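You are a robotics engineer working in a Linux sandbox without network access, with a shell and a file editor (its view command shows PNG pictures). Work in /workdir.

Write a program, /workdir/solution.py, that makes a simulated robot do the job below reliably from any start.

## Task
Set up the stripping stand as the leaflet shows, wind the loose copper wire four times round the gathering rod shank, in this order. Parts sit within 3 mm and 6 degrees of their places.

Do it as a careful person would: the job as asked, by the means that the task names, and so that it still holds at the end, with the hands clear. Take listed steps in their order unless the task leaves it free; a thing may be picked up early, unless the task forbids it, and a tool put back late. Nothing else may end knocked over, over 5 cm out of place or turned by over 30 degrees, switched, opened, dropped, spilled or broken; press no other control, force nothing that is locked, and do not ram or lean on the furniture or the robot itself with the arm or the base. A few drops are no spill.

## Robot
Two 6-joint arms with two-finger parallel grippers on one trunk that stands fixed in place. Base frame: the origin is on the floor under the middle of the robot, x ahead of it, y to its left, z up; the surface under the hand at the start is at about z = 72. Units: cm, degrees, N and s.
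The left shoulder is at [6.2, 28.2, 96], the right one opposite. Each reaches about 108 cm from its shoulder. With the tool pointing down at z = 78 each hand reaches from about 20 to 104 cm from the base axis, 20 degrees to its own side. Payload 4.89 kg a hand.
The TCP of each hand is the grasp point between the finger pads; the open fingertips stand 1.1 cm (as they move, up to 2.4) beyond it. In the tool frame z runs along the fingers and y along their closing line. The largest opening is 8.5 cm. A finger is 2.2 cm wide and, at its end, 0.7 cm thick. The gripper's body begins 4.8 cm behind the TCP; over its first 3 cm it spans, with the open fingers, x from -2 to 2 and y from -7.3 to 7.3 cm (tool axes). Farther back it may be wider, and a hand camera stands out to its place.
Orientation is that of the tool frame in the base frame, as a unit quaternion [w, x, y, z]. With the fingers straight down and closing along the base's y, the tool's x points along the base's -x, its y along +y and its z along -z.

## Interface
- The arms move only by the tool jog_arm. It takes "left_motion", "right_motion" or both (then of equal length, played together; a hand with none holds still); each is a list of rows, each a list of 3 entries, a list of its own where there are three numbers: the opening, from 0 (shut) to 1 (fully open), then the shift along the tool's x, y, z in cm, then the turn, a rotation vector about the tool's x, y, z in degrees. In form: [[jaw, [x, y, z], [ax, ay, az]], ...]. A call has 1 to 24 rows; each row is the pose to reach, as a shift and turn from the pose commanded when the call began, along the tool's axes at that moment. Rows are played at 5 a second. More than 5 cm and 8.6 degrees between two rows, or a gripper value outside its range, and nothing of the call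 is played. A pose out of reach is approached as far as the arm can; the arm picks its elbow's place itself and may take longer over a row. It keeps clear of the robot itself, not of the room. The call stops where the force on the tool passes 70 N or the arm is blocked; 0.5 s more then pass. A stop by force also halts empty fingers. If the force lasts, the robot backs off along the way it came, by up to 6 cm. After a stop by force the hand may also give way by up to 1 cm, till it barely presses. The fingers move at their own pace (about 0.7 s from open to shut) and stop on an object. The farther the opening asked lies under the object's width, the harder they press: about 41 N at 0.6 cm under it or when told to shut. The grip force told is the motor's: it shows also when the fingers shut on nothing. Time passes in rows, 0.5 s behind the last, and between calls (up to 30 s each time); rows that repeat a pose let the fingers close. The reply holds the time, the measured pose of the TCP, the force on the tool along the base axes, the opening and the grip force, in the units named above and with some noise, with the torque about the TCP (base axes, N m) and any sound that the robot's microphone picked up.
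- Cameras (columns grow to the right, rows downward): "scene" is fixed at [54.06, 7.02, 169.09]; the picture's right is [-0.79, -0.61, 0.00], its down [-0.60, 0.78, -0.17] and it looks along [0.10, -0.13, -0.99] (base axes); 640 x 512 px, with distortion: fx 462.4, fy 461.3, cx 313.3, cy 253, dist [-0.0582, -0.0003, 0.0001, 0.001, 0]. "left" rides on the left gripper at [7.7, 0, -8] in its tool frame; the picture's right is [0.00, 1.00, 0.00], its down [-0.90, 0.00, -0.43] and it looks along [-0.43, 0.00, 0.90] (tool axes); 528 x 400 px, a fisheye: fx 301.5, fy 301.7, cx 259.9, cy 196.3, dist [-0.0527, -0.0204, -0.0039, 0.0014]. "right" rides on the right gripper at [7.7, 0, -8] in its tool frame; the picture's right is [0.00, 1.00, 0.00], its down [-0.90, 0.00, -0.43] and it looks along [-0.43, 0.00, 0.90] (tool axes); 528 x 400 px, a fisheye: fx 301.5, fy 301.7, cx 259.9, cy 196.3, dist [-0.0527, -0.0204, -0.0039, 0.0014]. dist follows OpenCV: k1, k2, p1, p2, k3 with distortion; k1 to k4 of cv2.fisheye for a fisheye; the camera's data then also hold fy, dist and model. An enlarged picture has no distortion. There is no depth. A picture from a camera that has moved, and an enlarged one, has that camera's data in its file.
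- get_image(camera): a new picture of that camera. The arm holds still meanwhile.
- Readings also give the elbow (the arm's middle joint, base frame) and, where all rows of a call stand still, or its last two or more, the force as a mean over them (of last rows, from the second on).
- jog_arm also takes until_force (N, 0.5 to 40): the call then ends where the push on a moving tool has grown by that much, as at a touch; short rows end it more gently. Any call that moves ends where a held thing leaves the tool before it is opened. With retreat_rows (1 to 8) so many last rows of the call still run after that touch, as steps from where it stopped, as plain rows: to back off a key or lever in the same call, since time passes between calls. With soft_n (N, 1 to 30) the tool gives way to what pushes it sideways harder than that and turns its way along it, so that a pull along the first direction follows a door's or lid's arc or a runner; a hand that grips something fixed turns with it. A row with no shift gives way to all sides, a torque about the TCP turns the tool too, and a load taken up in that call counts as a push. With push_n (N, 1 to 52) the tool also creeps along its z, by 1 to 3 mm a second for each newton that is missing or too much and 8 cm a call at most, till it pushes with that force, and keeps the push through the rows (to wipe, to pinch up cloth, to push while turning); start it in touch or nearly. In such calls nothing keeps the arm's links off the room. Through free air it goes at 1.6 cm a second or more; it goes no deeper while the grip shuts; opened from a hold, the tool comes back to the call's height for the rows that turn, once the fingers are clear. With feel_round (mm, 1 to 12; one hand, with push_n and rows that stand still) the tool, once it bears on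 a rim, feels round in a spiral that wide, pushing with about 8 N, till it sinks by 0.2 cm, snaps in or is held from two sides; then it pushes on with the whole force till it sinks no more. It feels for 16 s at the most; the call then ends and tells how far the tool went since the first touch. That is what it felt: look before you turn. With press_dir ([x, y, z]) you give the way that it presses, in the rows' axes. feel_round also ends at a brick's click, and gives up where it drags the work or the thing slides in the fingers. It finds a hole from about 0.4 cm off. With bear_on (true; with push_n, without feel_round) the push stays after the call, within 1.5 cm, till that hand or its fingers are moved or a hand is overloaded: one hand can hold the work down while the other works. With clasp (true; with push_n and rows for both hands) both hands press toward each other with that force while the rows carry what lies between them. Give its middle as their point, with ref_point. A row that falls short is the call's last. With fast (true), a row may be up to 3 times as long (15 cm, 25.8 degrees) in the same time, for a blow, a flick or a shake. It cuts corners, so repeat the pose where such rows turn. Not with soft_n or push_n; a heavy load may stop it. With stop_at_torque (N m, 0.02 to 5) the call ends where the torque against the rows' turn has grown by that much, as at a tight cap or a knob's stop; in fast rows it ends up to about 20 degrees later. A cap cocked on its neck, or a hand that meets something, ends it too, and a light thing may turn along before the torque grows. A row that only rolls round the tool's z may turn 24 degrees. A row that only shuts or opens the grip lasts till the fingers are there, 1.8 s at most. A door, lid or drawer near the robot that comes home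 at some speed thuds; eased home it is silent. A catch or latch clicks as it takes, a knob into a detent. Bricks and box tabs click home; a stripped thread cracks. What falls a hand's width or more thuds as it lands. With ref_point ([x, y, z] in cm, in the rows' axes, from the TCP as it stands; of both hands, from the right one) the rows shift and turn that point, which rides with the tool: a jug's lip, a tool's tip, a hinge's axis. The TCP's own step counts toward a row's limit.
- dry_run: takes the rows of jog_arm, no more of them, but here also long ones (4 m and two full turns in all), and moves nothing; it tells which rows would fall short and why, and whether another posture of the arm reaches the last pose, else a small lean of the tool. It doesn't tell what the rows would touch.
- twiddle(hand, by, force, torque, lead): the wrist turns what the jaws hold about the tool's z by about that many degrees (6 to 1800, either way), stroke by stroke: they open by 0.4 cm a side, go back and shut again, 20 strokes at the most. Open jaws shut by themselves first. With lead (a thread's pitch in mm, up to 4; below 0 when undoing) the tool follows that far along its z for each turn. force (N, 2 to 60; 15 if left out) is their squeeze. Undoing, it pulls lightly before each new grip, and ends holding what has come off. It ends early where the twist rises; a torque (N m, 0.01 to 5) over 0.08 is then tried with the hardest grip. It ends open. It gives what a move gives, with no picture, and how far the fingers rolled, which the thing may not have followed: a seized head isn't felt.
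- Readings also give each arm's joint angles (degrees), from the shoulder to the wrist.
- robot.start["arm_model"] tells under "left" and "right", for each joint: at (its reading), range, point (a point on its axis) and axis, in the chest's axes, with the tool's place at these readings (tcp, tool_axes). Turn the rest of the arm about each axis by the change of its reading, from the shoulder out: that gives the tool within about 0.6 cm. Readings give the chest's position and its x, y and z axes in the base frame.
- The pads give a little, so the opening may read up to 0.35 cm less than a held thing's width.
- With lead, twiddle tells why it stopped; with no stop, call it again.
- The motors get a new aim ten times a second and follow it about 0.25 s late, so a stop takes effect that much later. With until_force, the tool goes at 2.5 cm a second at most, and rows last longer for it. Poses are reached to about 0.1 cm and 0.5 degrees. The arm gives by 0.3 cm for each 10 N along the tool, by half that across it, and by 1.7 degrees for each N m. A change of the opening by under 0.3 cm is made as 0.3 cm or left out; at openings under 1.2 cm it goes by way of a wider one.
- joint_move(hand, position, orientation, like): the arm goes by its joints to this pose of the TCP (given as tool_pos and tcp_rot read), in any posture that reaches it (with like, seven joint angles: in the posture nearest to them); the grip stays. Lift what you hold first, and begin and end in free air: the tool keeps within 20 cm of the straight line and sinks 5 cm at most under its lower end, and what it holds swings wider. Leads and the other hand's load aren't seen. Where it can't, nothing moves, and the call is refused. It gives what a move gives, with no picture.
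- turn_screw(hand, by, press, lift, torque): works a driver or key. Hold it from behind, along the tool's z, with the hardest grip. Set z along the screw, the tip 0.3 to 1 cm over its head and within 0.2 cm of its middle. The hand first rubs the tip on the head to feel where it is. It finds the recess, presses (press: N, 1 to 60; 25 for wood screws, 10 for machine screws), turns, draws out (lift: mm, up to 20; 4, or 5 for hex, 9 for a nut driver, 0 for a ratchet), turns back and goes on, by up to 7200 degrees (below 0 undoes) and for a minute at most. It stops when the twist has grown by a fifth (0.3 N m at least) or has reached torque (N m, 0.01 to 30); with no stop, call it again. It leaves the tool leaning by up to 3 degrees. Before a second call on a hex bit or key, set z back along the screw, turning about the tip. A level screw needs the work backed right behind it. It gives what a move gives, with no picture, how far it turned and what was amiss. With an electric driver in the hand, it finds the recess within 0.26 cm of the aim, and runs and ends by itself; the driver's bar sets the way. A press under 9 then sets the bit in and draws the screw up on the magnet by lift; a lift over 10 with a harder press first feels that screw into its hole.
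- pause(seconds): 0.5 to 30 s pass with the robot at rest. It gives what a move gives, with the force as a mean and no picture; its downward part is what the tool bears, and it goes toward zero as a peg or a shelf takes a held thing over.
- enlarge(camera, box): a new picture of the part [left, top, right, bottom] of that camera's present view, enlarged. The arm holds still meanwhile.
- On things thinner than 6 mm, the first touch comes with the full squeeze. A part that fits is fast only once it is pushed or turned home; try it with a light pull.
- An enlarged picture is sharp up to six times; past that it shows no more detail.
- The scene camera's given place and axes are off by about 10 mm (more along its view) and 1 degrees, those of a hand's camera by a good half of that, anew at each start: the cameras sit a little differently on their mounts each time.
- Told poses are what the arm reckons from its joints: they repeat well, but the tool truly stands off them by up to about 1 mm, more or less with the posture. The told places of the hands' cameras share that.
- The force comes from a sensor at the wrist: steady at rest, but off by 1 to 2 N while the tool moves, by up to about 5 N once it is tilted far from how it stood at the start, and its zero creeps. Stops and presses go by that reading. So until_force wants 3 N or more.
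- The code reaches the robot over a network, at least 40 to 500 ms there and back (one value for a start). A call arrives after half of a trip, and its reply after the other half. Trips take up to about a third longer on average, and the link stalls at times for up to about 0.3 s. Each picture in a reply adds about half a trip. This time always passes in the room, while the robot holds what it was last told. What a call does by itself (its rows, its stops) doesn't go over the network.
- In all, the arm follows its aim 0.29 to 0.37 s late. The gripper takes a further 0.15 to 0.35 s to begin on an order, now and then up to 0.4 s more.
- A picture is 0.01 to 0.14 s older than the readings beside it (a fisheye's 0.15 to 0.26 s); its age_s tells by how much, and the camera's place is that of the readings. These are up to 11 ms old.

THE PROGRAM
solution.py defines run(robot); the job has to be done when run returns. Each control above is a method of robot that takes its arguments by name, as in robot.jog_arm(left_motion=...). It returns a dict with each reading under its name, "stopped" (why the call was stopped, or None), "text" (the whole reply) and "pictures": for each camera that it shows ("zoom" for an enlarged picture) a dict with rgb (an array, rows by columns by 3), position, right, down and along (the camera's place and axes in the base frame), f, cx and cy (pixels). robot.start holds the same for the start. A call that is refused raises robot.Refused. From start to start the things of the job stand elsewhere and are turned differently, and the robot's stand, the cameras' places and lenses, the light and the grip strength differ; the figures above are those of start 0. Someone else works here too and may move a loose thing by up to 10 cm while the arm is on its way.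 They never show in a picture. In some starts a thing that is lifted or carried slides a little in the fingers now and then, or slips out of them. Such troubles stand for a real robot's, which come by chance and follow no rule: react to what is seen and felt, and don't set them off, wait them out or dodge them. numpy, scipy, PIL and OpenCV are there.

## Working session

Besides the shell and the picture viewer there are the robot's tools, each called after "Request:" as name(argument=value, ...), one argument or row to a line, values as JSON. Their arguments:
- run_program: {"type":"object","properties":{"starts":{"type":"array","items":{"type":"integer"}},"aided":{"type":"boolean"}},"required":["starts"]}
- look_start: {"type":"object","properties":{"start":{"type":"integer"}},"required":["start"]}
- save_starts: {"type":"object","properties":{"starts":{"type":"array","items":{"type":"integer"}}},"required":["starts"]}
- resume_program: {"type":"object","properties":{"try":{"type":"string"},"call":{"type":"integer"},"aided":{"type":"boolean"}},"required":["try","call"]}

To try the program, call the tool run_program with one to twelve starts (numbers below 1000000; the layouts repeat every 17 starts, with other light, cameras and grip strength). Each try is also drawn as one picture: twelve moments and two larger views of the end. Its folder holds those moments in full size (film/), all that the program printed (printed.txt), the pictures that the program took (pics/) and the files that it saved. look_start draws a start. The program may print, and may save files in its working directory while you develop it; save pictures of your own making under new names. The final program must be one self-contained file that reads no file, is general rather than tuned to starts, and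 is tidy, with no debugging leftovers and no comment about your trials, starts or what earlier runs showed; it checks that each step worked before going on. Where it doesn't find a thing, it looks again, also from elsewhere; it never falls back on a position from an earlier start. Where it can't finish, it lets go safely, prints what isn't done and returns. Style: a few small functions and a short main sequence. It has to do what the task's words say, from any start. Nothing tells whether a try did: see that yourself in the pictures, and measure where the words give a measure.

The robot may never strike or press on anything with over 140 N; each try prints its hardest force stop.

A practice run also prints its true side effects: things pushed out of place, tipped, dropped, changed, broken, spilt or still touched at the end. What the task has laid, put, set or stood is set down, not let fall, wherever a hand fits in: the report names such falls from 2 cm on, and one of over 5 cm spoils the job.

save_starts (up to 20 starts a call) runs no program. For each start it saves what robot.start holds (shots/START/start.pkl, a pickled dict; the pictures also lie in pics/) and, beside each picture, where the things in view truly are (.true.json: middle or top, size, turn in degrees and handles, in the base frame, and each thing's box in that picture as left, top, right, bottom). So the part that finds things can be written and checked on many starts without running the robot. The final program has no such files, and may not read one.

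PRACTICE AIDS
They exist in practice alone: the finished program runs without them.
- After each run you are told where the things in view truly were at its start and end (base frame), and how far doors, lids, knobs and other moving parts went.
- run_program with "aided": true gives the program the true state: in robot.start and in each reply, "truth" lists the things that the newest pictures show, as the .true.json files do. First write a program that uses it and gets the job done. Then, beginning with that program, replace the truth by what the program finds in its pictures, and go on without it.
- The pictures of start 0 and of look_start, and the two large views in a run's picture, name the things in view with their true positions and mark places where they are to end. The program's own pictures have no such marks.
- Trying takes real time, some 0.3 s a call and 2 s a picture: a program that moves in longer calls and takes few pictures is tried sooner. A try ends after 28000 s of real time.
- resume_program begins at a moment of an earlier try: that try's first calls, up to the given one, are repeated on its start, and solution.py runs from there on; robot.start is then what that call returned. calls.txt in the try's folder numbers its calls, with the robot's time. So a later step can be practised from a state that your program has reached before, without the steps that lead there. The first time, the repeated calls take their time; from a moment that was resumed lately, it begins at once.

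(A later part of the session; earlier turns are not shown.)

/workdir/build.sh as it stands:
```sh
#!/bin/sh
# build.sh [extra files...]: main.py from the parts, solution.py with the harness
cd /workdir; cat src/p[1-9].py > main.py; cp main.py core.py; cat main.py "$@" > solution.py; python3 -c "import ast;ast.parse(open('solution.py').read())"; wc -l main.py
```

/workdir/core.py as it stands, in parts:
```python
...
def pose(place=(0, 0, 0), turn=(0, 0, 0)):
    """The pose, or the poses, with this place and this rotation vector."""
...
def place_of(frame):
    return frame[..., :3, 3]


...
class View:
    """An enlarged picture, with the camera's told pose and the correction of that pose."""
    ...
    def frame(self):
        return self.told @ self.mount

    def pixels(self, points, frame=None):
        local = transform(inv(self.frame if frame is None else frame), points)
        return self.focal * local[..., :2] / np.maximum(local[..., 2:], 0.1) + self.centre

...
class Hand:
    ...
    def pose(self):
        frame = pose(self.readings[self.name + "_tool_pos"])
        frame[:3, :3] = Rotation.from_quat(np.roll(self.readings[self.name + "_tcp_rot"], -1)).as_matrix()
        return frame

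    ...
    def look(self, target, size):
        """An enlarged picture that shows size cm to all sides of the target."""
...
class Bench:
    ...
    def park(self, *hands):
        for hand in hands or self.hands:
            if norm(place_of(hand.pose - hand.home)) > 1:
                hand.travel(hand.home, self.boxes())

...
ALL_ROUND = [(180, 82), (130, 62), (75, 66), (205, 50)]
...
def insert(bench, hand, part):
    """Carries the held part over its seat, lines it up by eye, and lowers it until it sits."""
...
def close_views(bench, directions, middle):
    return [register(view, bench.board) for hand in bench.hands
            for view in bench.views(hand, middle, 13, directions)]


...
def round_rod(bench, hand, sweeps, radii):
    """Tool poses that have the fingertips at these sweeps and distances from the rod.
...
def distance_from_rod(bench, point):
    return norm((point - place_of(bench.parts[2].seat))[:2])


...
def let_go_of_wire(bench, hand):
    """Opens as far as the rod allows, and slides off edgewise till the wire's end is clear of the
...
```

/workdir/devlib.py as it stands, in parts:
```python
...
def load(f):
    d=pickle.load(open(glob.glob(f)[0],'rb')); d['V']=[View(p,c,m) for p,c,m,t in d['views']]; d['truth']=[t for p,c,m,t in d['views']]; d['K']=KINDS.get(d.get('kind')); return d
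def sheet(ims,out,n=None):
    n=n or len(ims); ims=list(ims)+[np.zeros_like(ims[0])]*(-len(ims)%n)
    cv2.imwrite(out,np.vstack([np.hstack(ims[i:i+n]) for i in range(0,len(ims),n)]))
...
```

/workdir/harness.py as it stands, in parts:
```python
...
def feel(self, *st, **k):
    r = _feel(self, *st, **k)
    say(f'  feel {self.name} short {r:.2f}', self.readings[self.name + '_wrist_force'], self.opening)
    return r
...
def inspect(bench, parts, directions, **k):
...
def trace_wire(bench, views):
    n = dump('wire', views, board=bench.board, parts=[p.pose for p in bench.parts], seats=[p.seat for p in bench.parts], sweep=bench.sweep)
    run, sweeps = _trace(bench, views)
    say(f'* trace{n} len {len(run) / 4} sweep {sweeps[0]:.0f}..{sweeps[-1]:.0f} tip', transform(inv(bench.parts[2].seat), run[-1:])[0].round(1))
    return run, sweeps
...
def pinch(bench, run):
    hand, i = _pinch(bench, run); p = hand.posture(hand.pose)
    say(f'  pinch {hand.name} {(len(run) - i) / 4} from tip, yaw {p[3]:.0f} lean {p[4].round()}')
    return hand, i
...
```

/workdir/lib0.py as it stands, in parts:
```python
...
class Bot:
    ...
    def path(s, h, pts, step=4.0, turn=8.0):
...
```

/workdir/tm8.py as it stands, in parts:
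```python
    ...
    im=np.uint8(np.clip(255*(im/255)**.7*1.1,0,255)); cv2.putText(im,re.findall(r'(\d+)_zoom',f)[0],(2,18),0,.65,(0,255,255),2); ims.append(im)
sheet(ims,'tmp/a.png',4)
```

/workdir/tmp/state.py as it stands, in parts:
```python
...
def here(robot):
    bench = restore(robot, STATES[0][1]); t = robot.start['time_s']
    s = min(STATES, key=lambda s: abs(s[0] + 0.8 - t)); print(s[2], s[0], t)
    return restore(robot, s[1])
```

View /workdir/tmp/a1.png

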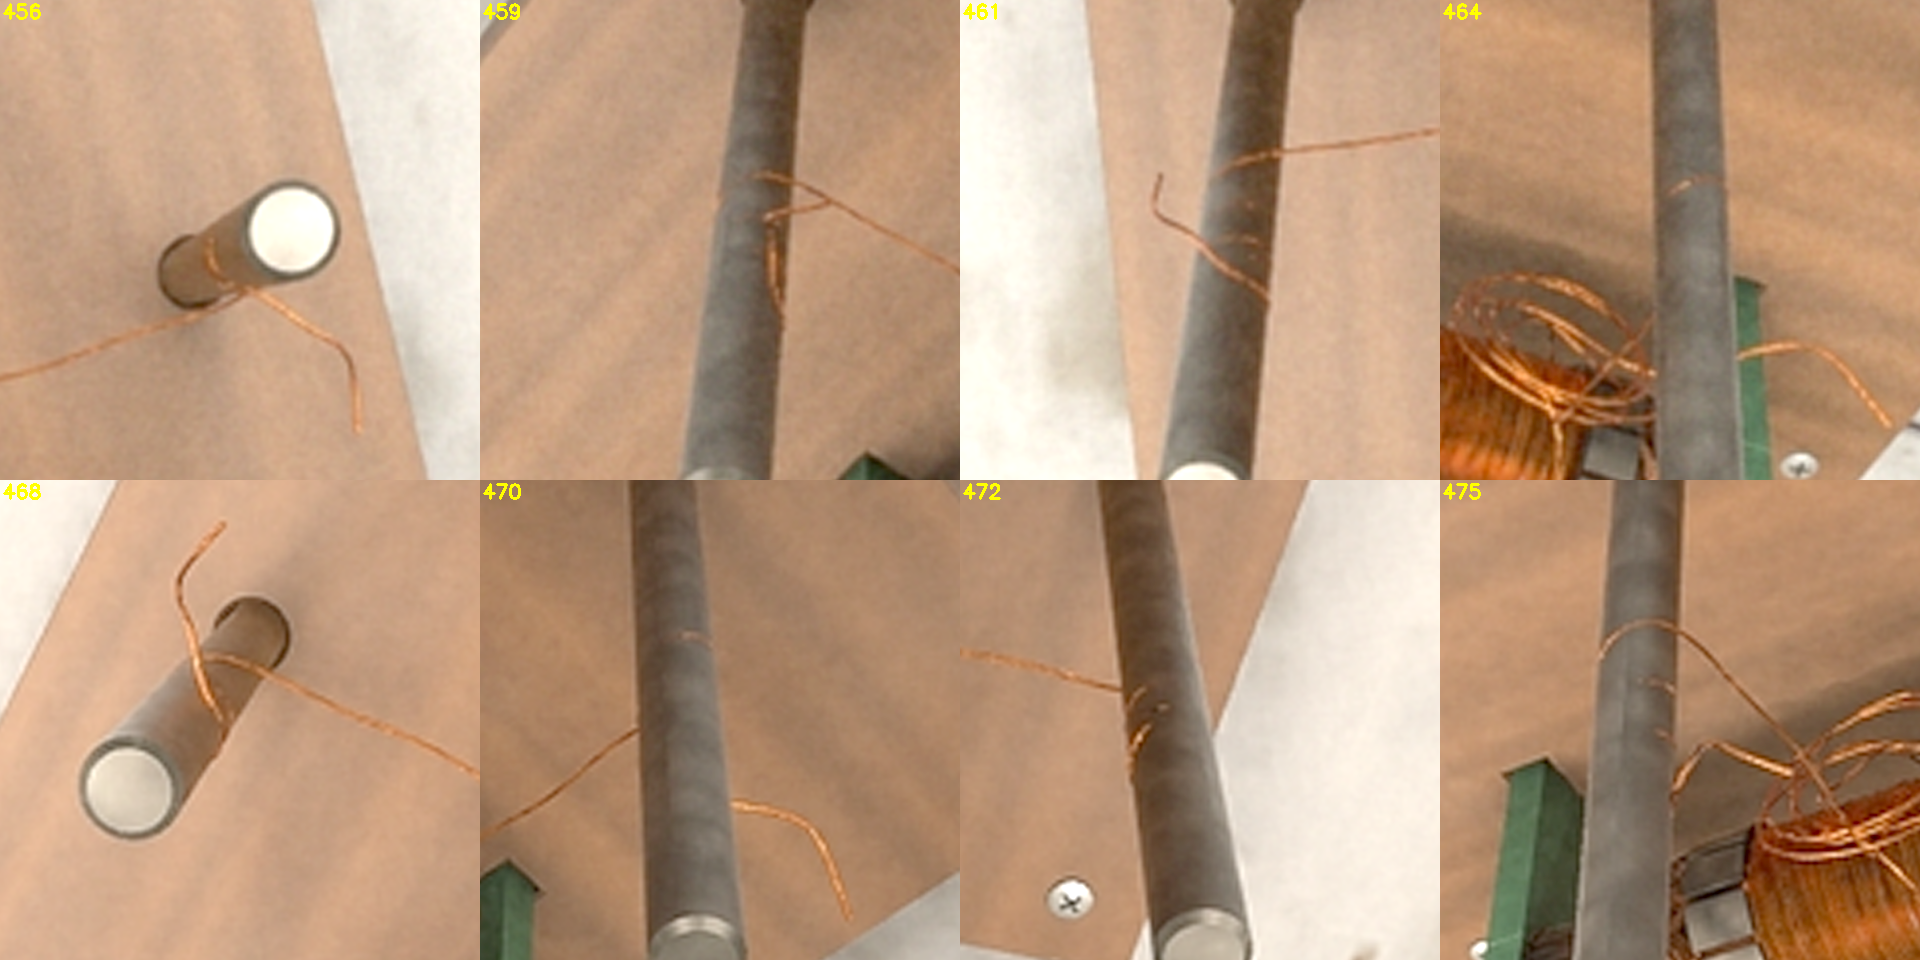

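View /workdir/runs/077_start210/film.png

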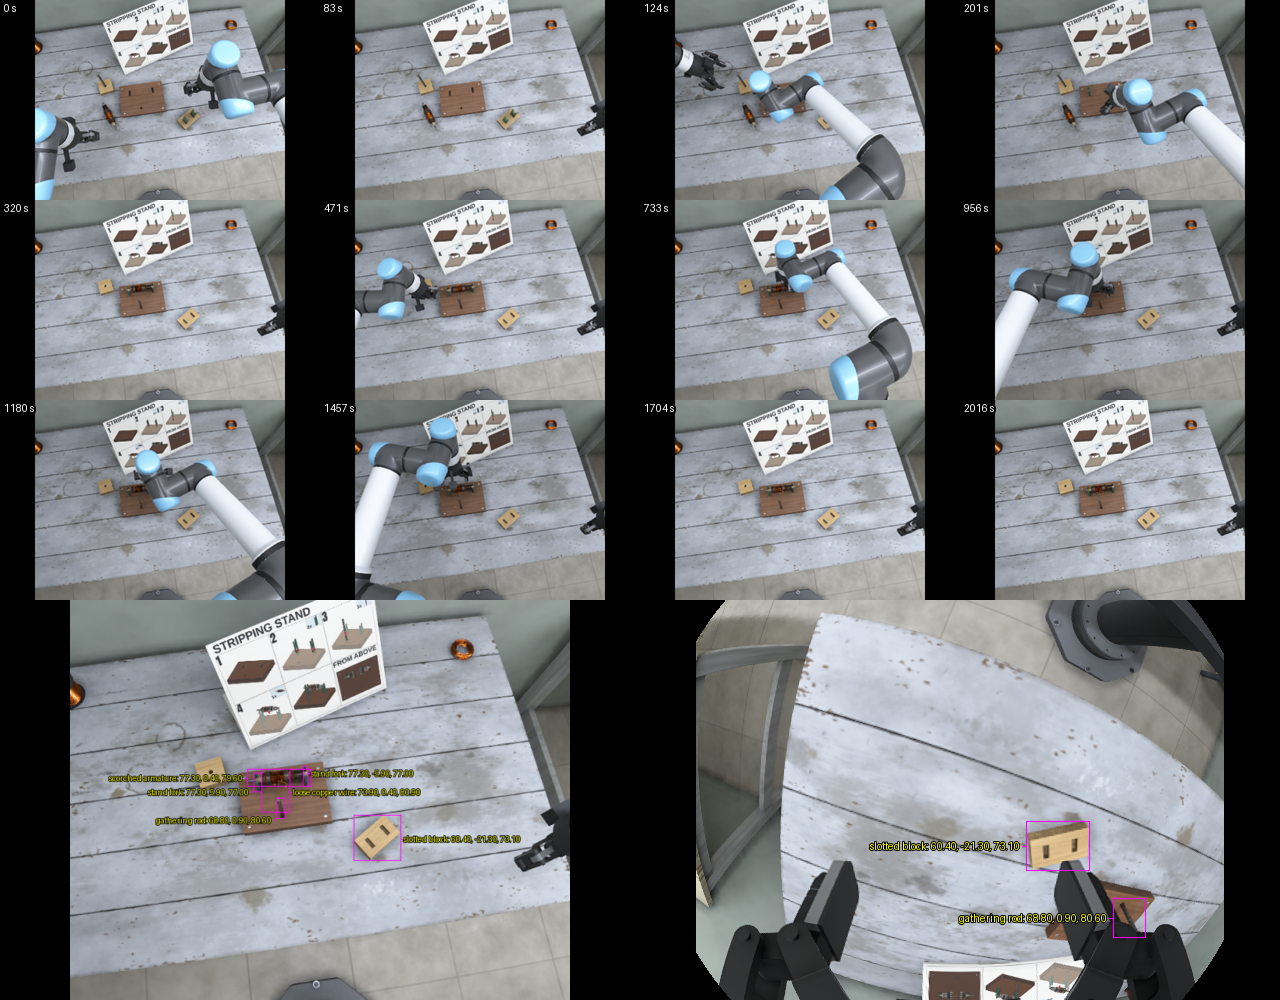

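```bash
cd /workdir && cat > tmp/z.py <<'EOF'
import sys; sys.path.insert(0,'.')
from devlib import *
d='runs/077_start215'; x,y=78.9,-4
sets=[(244,248,250,253,256,258,260,264),(278,281,283,286,289,291,293,297),(309,313,315,318,321,323,325,328),(342,345,347,350,354,356,358,361),(374,377,379,382,385,387,389,393),(425,428,430,433,436,438,440,444),(456,459,461,464,468,470,472,475)]
ims=[]
for k in (2,3,5,6,7):
  for st in sets:
    n=st[k]; f=f'{d}/pics/{n}_zoom.png'
    v=View(dict(json.load(open(f[:-3]+'json')),rgb=cv2.imread(f)[...,::-1]),'left',pose())
    c=v.pixels(np.array([[x,y,82.5]]))[0]
    s=v.focal/np.linalg.norm(v.frame[:3,3]-(x,y,83))*3.4/270
    M=np.array([[s,0,c[0]-135*s],[0,s,c[1]-135*s]])
    im=cv2.warpAffine(cv2.imread(f),M,(270,270),flags=cv2.INTER_CUBIC|cv2.WARP_INVERSE_MAP)
    im=np.uint8(np.clip(255*(im/255)**.85*1.3,0,255)); cv2.putText(im,str(n),(2,18),0,.65,(0,255,255),2); ims.append(im)
sheet(ims,'tmp/a.png',7)
EOF
python3 tmp/z.py
```

```text
(no output)
```

View /workdir/tmp/a.png

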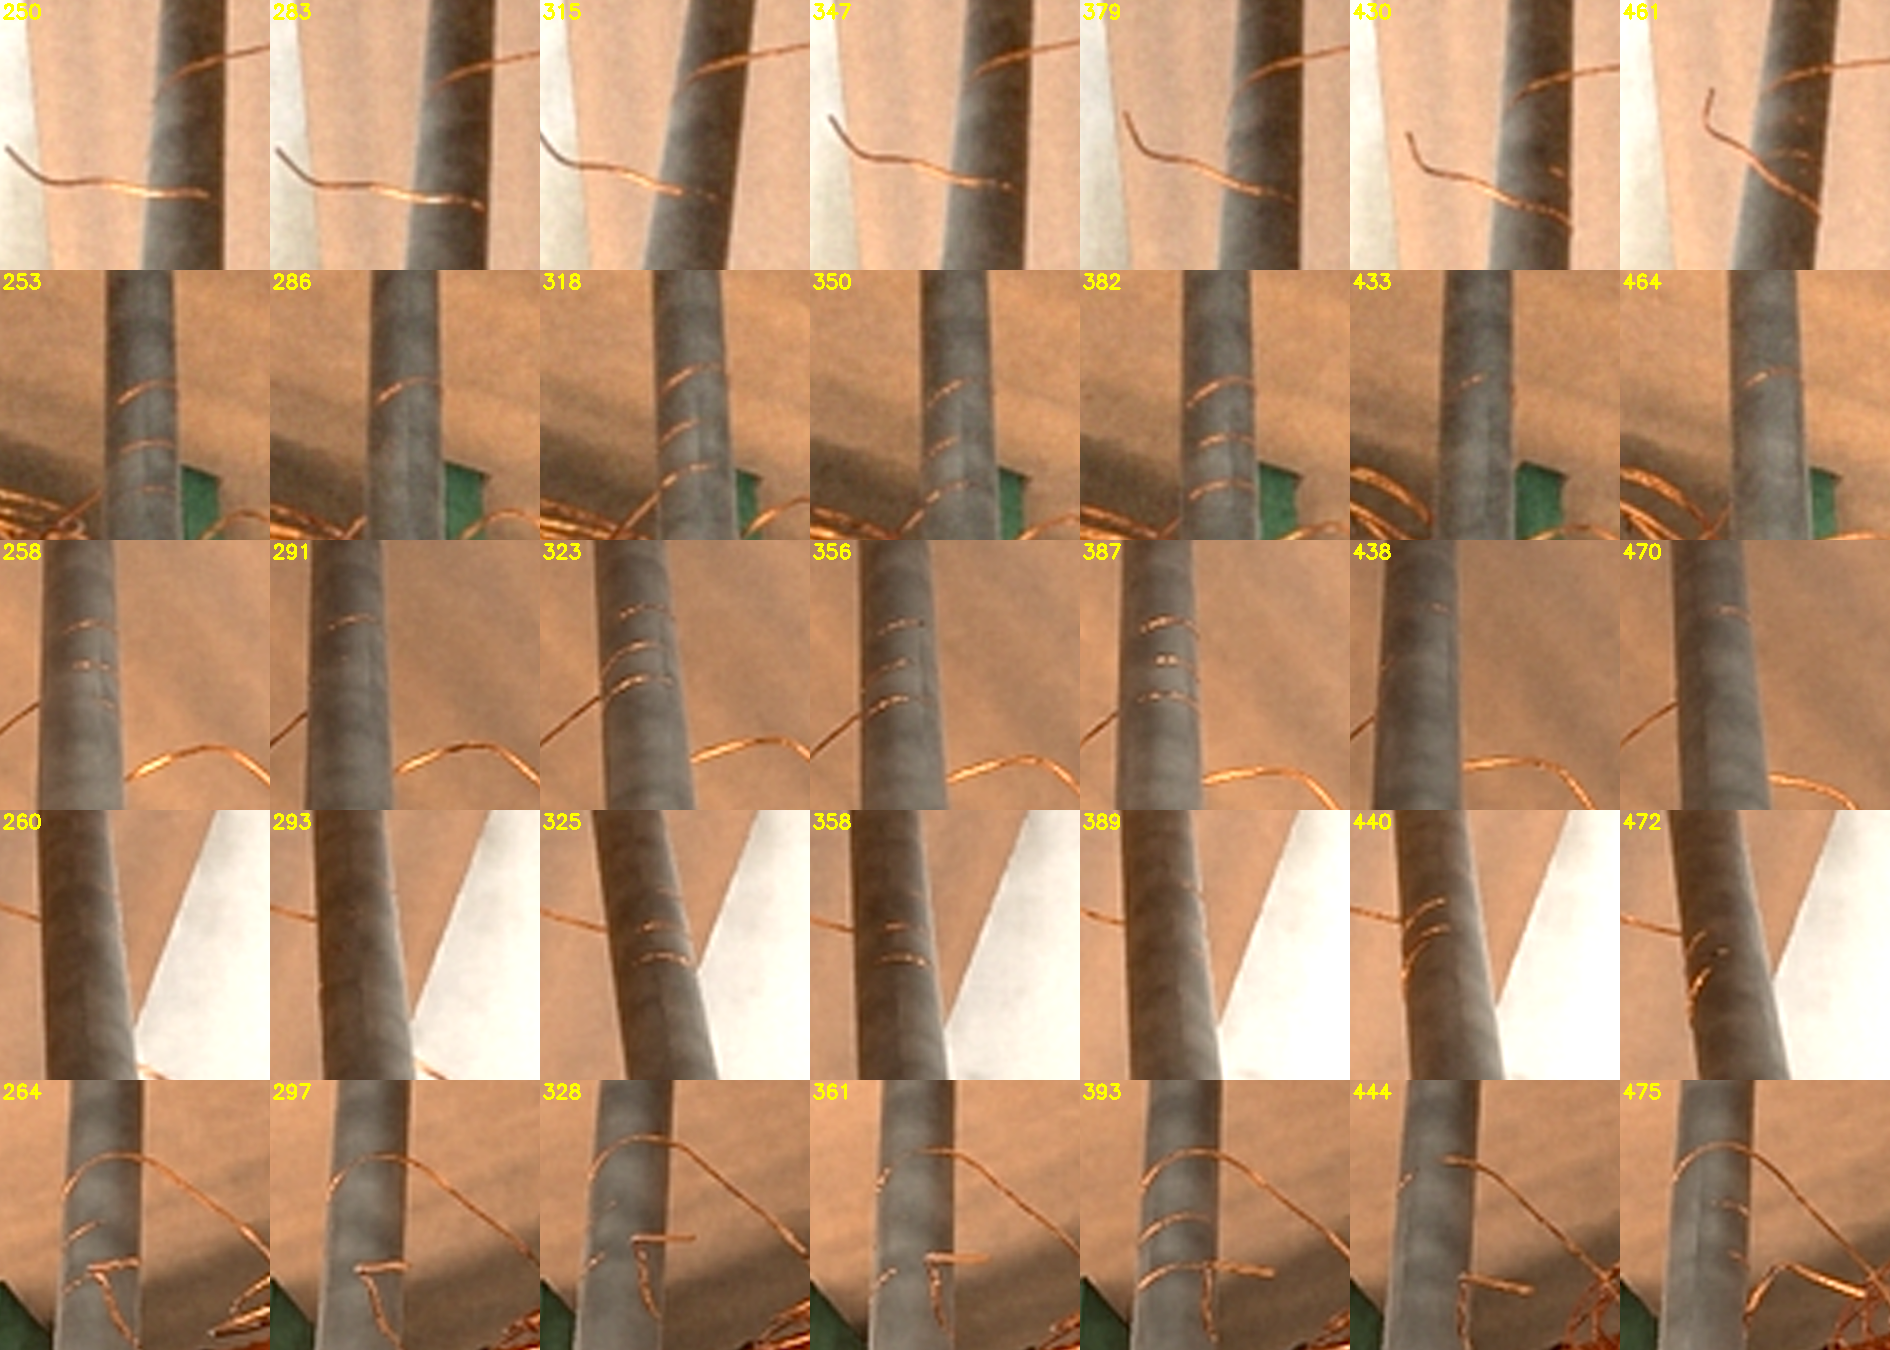

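```bash
cd /workdir && cp solution.py final_v13.py && cat devw.sh && cat tmp/snip2.py && cat tk.py; tail -5 runs/077_start215/calls.txt; python3 tk.py runs/077_start215 | tail -20
```

```text
#!/bin/sh
# devw.sh snippet.py run_glob : embeds every state of the matching runs; here(robot) restores the one that fits the resumed time
cd /workdir; python3 - "$2" > tmp/state.py <<'P'
import sys,glob,pickle,re
S=[]
for d in [d for g in sys.argv[1].split() for d in glob.glob(g)]:
    for f in glob.glob(d+'/state_*.pkl'):
        n=int(re.findall(r'(\d+)\.pkl',f)[0])
        if n>90:
            t=[l.split()[1] for l in open(d+'/calls.txt') if l.split()[0]==str(n)][0]
            S.append((float(t),pickle.load(open(f,'rb')),f))
print('STATES = pickle.loads(%r)' % pickle.dumps(S))
print('''def here(robot):
    bench = restore(robot, STATES[0][1]); t = robot.start['time_s']
    s = min(STATES, key=lambda s: abs(s[0] + 0.8 - t)); print(s[2], s[0], t)
    return restore(robot, s[1])''')
P
./build.sh harness.py tmp/state.py "$1"
def _run(robot):
    bench = here(robot)
    try:
        persist(bench, set_up_and_wind, 2); print(undone(bench))
    finally:
        closeups(bench); bench.park()
# tk.py rundirs: rebuild calibration and the last truing rounds of a clean run; writes state_<call>.pkl
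from devlib import *
import sys,re,multiprocessing as mp
cv2.setNumThreads(1)
def one(d):
    calls=[int(l.split()[0]) for l in open(d+'/calls.txt') if 'enlarge' in l]
    pics=sorted(glob.glob(d+'/pics/*_zoom.png'),key=lambda f:int(re.findall(r'(\d+)_zoom',f)[0]))
    assert len(pics)==len(calls),(len(pics),len(calls))
    J=[json.load(open(p[:-3]+'json')) for p in pics]
    def view(i,cam,m): return View(dict(J[i],rgb=cv2.imread(pics[i])[...,::-1]),cam,m)
    L,R='left','right'
    wide=[view(i,c,pose()) for i,c in enumerate((L,L,R,R))]; close=[view(4+i,c,pose()) for i,c in enumerate((R,R,R,L,L,L))]
    b,_=search(BOARD,wide); b,m=calibrate(close,b)
    if b[0,0]<0: b=b@turned(Z,180)
    for v in wide: v.mount=m[v.camera]
    blocks=[search(k,wide)[0] for k in (FORK_BLOCK,ROD_BLOCK)]
    seats=[b@s for s in (*FORK_SEATS,ROD_SEAT,ARMATURE_SEAT)]
    P=np.array([j['position'] for j in J]); out=[d]
    ref=max((P[-8:],P[-16:-8]),key=lambda r:sum(norm(P[i:i+8]-r,axis=1).max()<4 for i in range(10,len(J)-7)))
    for i in range(10,len(J)-7):
        if norm(P[i:i+8]-ref,axis=1).max()<4 and calls[i]<int(__import__('os').environ.get('UPTO',9999)):
            V=[register(view(i+k,c,m[c]),b) for k,c in enumerate([L]*4+[R]*4)]
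            T=[refine(k,s,V,(.3,.3,.3,3,3,3),span=k.standing)[0] for k,s in zip((FORK,FORK,ROD,ARMATURE),seats)]
            T=[raised(t,s[2,3]-t[2,3]) for t,s in zip(T,seats)]
            pickle.dump(dict(board=b,mounts=[m[L],m[R]],blocks=blocks,parts=[(t,s,True) for t,s in zip(T,seats)],sweep=(1485. if int(d.split('start')[1])%17 in (6,11) else -1485.)*(calls[i]>170)),open(f'{d}/state_{calls[i+7]}.pkl','wb'))
            out.append(f'  {calls[i+7]} '+' '.join('%.2f,%.2f'%tuple(place_of(t-s)[:2]) for t,s in zip(T,seats))+'  rod lean %.1f,%.1f'%tuple(np.degrees(T[2][:2,2])))
    return '\n'.join(out)
if __name__=='__main__':
    for s in mp.Pool(2).map(one,sys.argv[1:],1): print(s)
420 1161.8 s enlarge
421 1167.2 s jog_arm
422 1169.2 s jog_arm
423 1169.6 s enlarge
424 1183.0 s jog_arm
runs/077_start215
  147 0.07,0.01 0.05,0.04 0.02,0.03 0.05,0.06  rod lean -0.1,1.4
  222 0.12,0.14 0.10,-0.13 0.36,0.01 -0.09,-0.29  rod lean 2.6,-0.2
  253 0.09,-0.03 0.11,0.01 0.29,-0.02 -0.03,-0.10  rod lean 2.3,0.5
  283 -0.05,-0.05 0.10,0.03 0.11,0.00 -0.23,-0.13  rod lean 0.3,0.1
  314 0.13,-0.06 0.14,0.02 0.31,0.07 -0.04,0.03  rod lean 2.5,0.4
  344 0.09,-0.04 0.14,0.01 0.27,0.04 -0.05,-0.03  rod lean 2.3,0.6
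  393 0.15,-0.03 0.06,0.00 0.29,-0.15 -0.11,-0.14  rod lean 3.3,0.5
  423 0.16,-0.04 0.07,0.00 0.16,-0.02 -0.10,-0.14  rod lean 0.8,0.3
```

```bash
cd /workdir && cat harness.py | head -70 && cat > tmp/snip_unwind.py <<'EOF'
def _run(robot):
    bench = here(robot)
    run, sweeps = trace_wire(bench, inspect(bench, bench.parts, ALL_ROUND))
    hand, i = pinch(bench, run)
    s0, r0 = sweeps[i], distance_from_rod(bench, hand.tip)
    print('pinched', hand.name, i, len(run), s0, r0, hand.tip)
    rod = place_of(bench.parts[2].seat)
    for k in range(1, 8):
        ss = np.arange(s0 - 180 * (k - 1), s0 - 180 * k - 1, -15)
        frames = round_rod(bench, hand, ss, r0 + 2.7 * (s0 - ss) / 360)
        short = hand.feel(*frames, force=6, step=1.0)
        print(k, ss[-1], short, hand.tip, hand.readings[hand.name + '_wrist_force'])
        hand.look(rod + 2.5 * Z, 5)
    let_go_of_wire(bench, hand)
    close_views(bench, ALL_ROUND, rod + 2 * Z)
    bench.park()
EOF
./devw.sh tmp/snip_unwind.py runs/077_start215
```

```text
# ======== dev harness (never in the final program)
import pickle, time, traceback
np.set_printoptions(precision=2, suppress=True, linewidth=200)
LOG = dict(n=0, truth={}, calls=0, t0=time.time(), fits=0)
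def say(*a):
    print(f"[{LOG['calls']}|{LOG['readings']['time_s']:.0f}]", *a, flush=True)
class Spy:
    def __init__(s, robot): s.robot = robot; s.start = robot.start; s.Refused = robot.Refused
    def __getattr__(s, name):
        def call(**k):
            r = getattr(s.robot, name)(**k); LOG['calls'] += 1
            if r.get('truth'): LOG['truth'] = r['truth']
            if 'pictures' in r and r['pictures']: LOG['pic_truth'] = r.get('truth')
            extra = [x for x in r['text'].split('\n') if any(w in x.lower() for w in ('sound', 'thud', 'click', 'fell short', 'falls short', 'reach'))]
            if name == 'jog_arm' and (extra or r['stopped'] and 'until_force' not in k): say('   !', (r['stopped'] or '')[:110], [x[:140] for x in extra])
            if 'push_n' in k: say('   push:', r['stopped'], r['text'][:200].replace('\n', ' | ') if 'feel_round' in k else '', r['left_tool_pos' if 'left_motion' in k else 'right_tool_pos'])
            return r
        return call
_view = View.__init__
def view_init(self, picture, camera, mount):
    _view(self, picture, camera, mount); LOG['n'] += 1; self.n = LOG['n']; self.truth = LOG.get('pic_truth'); self.picture = {k: v for k, v in picture.items()}
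View.__init__ = view_init
NAMES = {'fork': 'stand fork', 'rod': 'gathering rod', 'armature': 'scorched armature', 'fork block': 'slotted block', 'rod block': 'rod block'}
def versus(kind, T, views):
    c = [t for v in views[::-1] for t in (v.truth or []) if t['name'] == NAMES.get(kind.name)]
    if not c: return ''
    t = min(c, key=lambda t: norm(place_of(T) - t['centre']))
    return f"err {place_of(T) - t['centre']} true yaw {t.get('yaw')} tilt {t.get('tilt')}"
def dump(tag, views, **k):
    LOG['fits'] += 1
    pickle.dump(dict(views=[(v.picture, v.camera, v.mount, v.truth) for v in views], **k), open(f"f{LOG['fits']:03d}_{tag}.pkl", 'wb'))
    return LOG['fits']
_search, _refine = search, refine
def search(kind, views, *a, **k):
    global refine
    refine = _refine
    T, s = _search(kind, views, *a, **k)
    refine = spy_refine
    n = dump('search', views, kind=kind.name, a=a, k=k, T=T) if len(kind.rests) > 1 else ''
    if len(kind.rests) > 1 and (a or LOG['calls'] > 45 or s < .45): say(f'search{n}', kind.name, f'{s:.2f}', place_of(T), 'z', T[:3, 2], versus(kind, T, views))
    return T, s
def spy_refine(kind, guess, views, spread, about=None, span=(-99, 99)):
    T, s = _refine(kind, guess, views, spread, about, span)
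    n = dump('refine', views, kind=kind.name, guess=guess, spread=spread, about=about, span=span, T=T)
    say(f'  fit{n}', kind.name, s, 'moved', place_of(T - guess), turn_of(T @ inv(guess)).round(1), versus(kind, T, views))
    return T, s
refine = spy_refine
_plan = plan
def plan(bench, part, aim):
    t = time.time(); hand = _plan(bench, part, aim)
    if hand is None: say('no plan'); return None
    a, b = hand.posture(part.pose @ part.hold), hand.posture(placing(bench, hand, part))
    say('plan', hand.name, f'w {part.width} pick yaw {a[3]:.0f} lean {a[4].round()} place yaw {b[3]:.0f} lean {b[4].round()} {time.time() - t:.1f}s')
    return hand
_feel = Hand.feel
def feel(self, *st, **k):
    r = _feel(self, *st, **k)
    say(f'  feel {self.name} short {r:.2f}', self.readings[self.name + '_wrist_force'], self.opening)
    return r
Hand.feel = feel
_bench = Bench.__init__
def bench_init(self, robot):
    _bench(self, robot); LOG['readings'] = self.hands[0].readings; LOG['bench'] = self
Bench.__init__ = bench_init
def save_state(bench):
    pickle.dump(dict(board=bench.board, mounts=[h.mount for h in bench.hands], blocks=[b.pose for b in bench.blocks], parts=[(p.pose, p.seat, p.seated) for p in bench.parts], sweep=bench.sweep), open(f"state_{LOG['calls']}.pkl", 'wb'))
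_seat, _wind, _persist = seat, wind, persist
def seat(bench, part):
1251 main.py
```

Request:
resume_program(
  try="077_start215",
  call=424,
  aided=false,
)

```text
start 215: the program ran to its end; ended at 1406 s after 73 calls; force stops 0; side effects: none; picture: runs/078_start215/film.png
truly, at the start (base frame, cm): stand fork middle [75.4, -22.7, 77.2], turned -101.0 degrees; stand fork middle [74.5, -27.6, 77.2], turned -101.0 degrees; gathering rod middle [95.1, 20.4, 80.5], turned -88.0 degrees; scorched armature middle [74.5, 11.9, 73.8], turned 48.0 degrees; loose copper wire middle [72.4, 10.3, 73.6]; gathering rod shank top [95.1, 20.4, 80.5], turned -88.0 degrees; slotted block middle [75.0, -25.2, 73.1], turned -101.0 degrees
truly, at the end (base frame, cm): stand fork middle [87.3, 0.8, 77.0], turned -90.0 degrees; stand fork middle [87.3, -11.0, 77.0], turned -90.0 degrees; gathering rod middle [79.1, -4.2, 80.6], turned -146.0 degrees; scorched armature middle [87.2, -4.8, 79.6], turned -90.0 degrees; loose copper wire middle [84.5, -4.5, 80.8]; gathering rod shank top [79.1, -4.2, 80.6], turned -32.0 degrees
runs/077_start215/state_423.pkl 1169.6 1184.2
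[22|1234] * - 18,-4 5,1 16,-2 -9,-15
[22|1234] * trace1 len 2.0 sweep 1537..1537 tip [-0.3  2.4  5.1]
pinched right 4 8 1544.0796021883086 1.8539007583826872 [78.29 -2.25 84.9 ]
1 1364.0796021883086 0.06427991836033775 [79.59 -7.17 85.32] [1.0, 0.0, -1.1]
2 1184.0796021883086 0.09421993345197573 [77.55  0.39 85.34] [-0.2, -2.2, -0.2]
3 1004.0796021883086 0.05153843050947504 [80.24 -9.71 85.36] [0.6, -0.4, -0.6]
4 824.0796021883086 0.057420234845650626 [76.99  2.97 85.32] [0.4, -2.0, -0.5]
5 644.0796021883086 0.15133040068362774 [ 80.99 -12.43  85.3 ] [0.3, 0.2, -1.0]
6 464.0796021883086 0.02670721451200815 [76.27  5.61 85.37] [-0.1, -2.1, -0.8]
7 284.0796021883086 0.05373101586862318 [ 81.55 -15.02  85.4 ] [0.6, 0.0, -1.0]
[73|1406] end real 1327s pictures 23
```

```bash
cd /workdir && cp final_v13.py solution.py && cat > tmp/z.py <<'EOF'
import sys,re; sys.path.insert(0,'.')
from devlib import *
d='runs/078_start215'
pics=sorted(glob.glob(d+'/pics/*_zoom.png'),key=lambda f:int(re.findall(r'(\d+)_zoom',f)[0]))
print(len(pics))
ims=[]
for k,f in enumerate(pics[-15:-8]+[pics[-8]]):
    im=cv2.resize(cv2.imread(f),(480,480),interpolation=cv2.INTER_AREA)
    im=np.uint8(np.clip(255*(im/255)**.85*1.15,0,255)); cv2.putText(im,f'back {(k+1)/2}' if k<7 else 'released',(2,18),0,.65,(0,255,255),2); ims.append(im)
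sheet(ims,'tmp/a.png',4)
EOF
python3 tmp/z.py
```

```text
23
```

View /workdir/tmp/a.png

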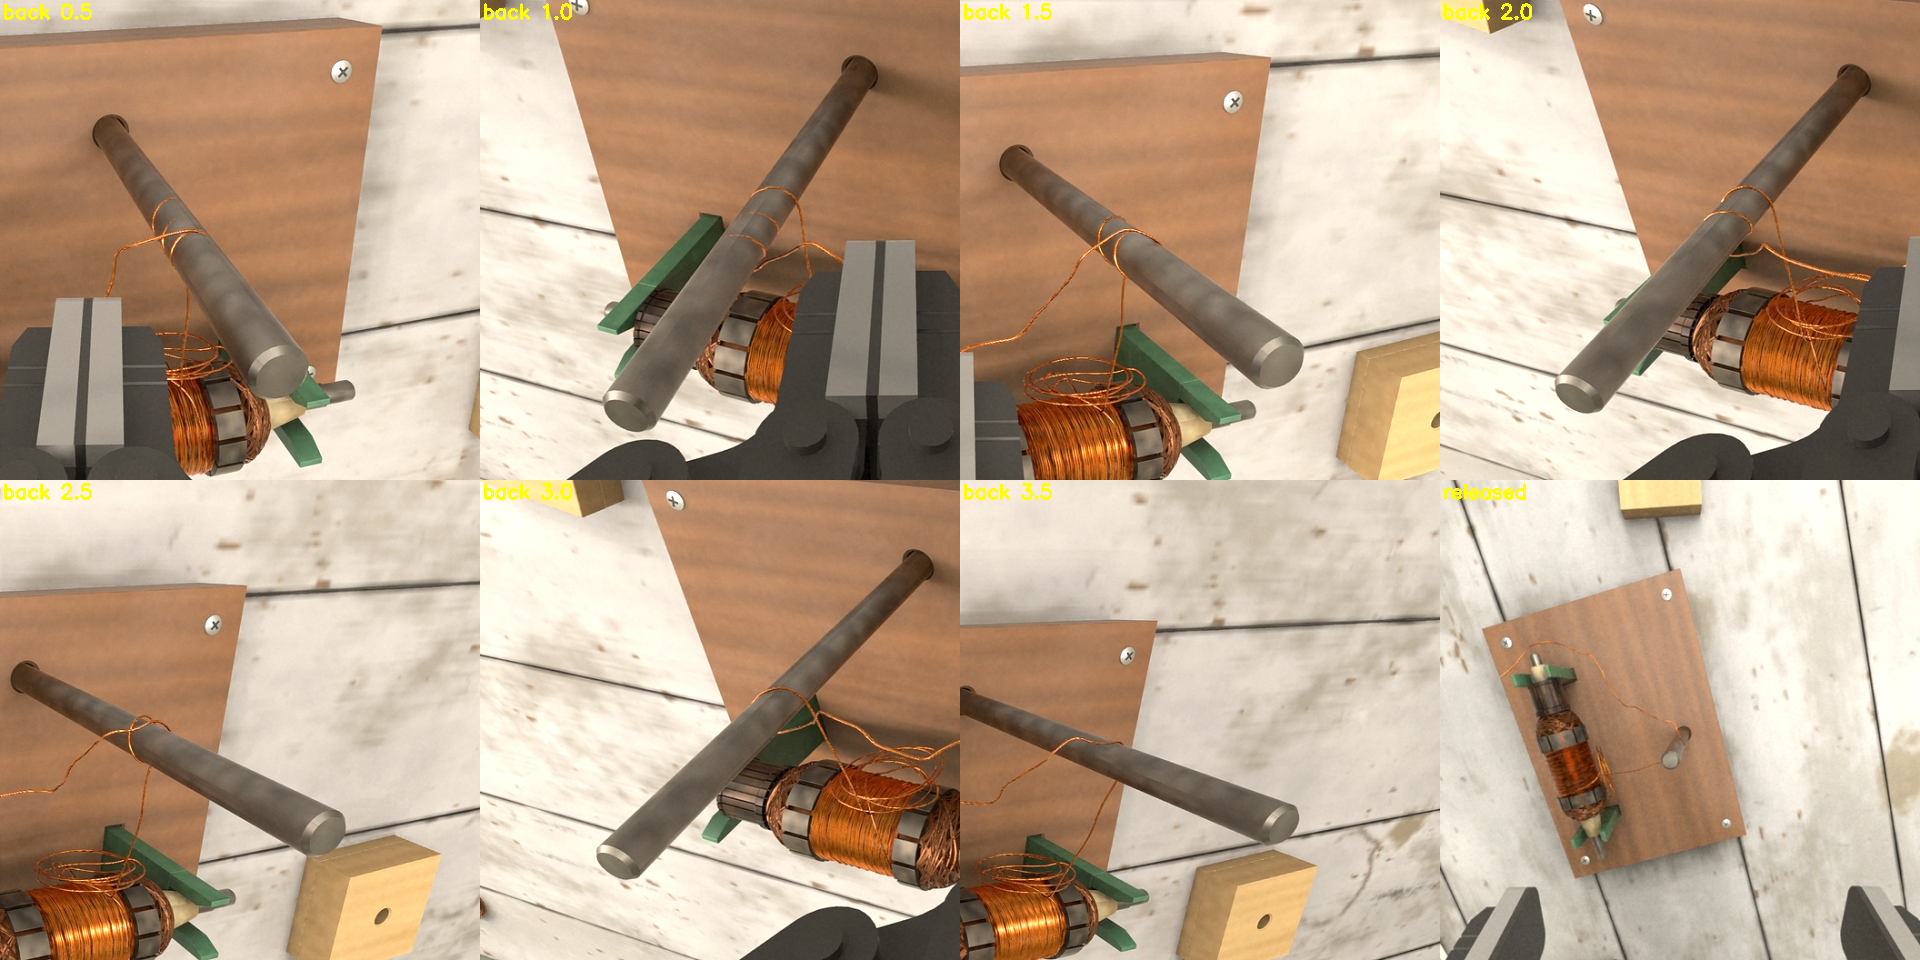

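```bash
cd /workdir && ./build.sh && md5sum solution.py final_v13.py $(ls runs/077_start215/*.py runs/076_start187/*.py 2>/dev/null); grep -n -E "open\(|pickle|truth|imread|imwrite|import os|import time|sleep" solution.py; grep -n "print(" solution.py; python3 -c "import solution; print(solution.run)"; python3 -m pyflakes solution.py 2>/dev/null; grep -h Trouble runs/076_*/printed.txt runs/077_*/printed.txt
```

```text
1251 main.py
5ee2f3a3e50d21fadec1d9356d535842  solution.py
5ee2f3a3e50d21fadec1d9356d535842  final_v13.py
5ee2f3a3e50d21fadec1d9356d535842  runs/076_start187/solution.py
5ee2f3a3e50d21fadec1d9356d535842  runs/077_start215/solution.py
1229:            print(f"Trouble: {trouble}.")
1251:    print(f"Not done: {', '.join(faults)}." if faults else "The stand is set up and the wire is wound.")
<function run at 0x7f7e36ff8f40>
Trouble: the right arm stopped short (stopped in row 9 (right hand): the held thing left the tool; the commanded pose is now the measured one).
Trouble: the armature has swung too far in the grip.
```

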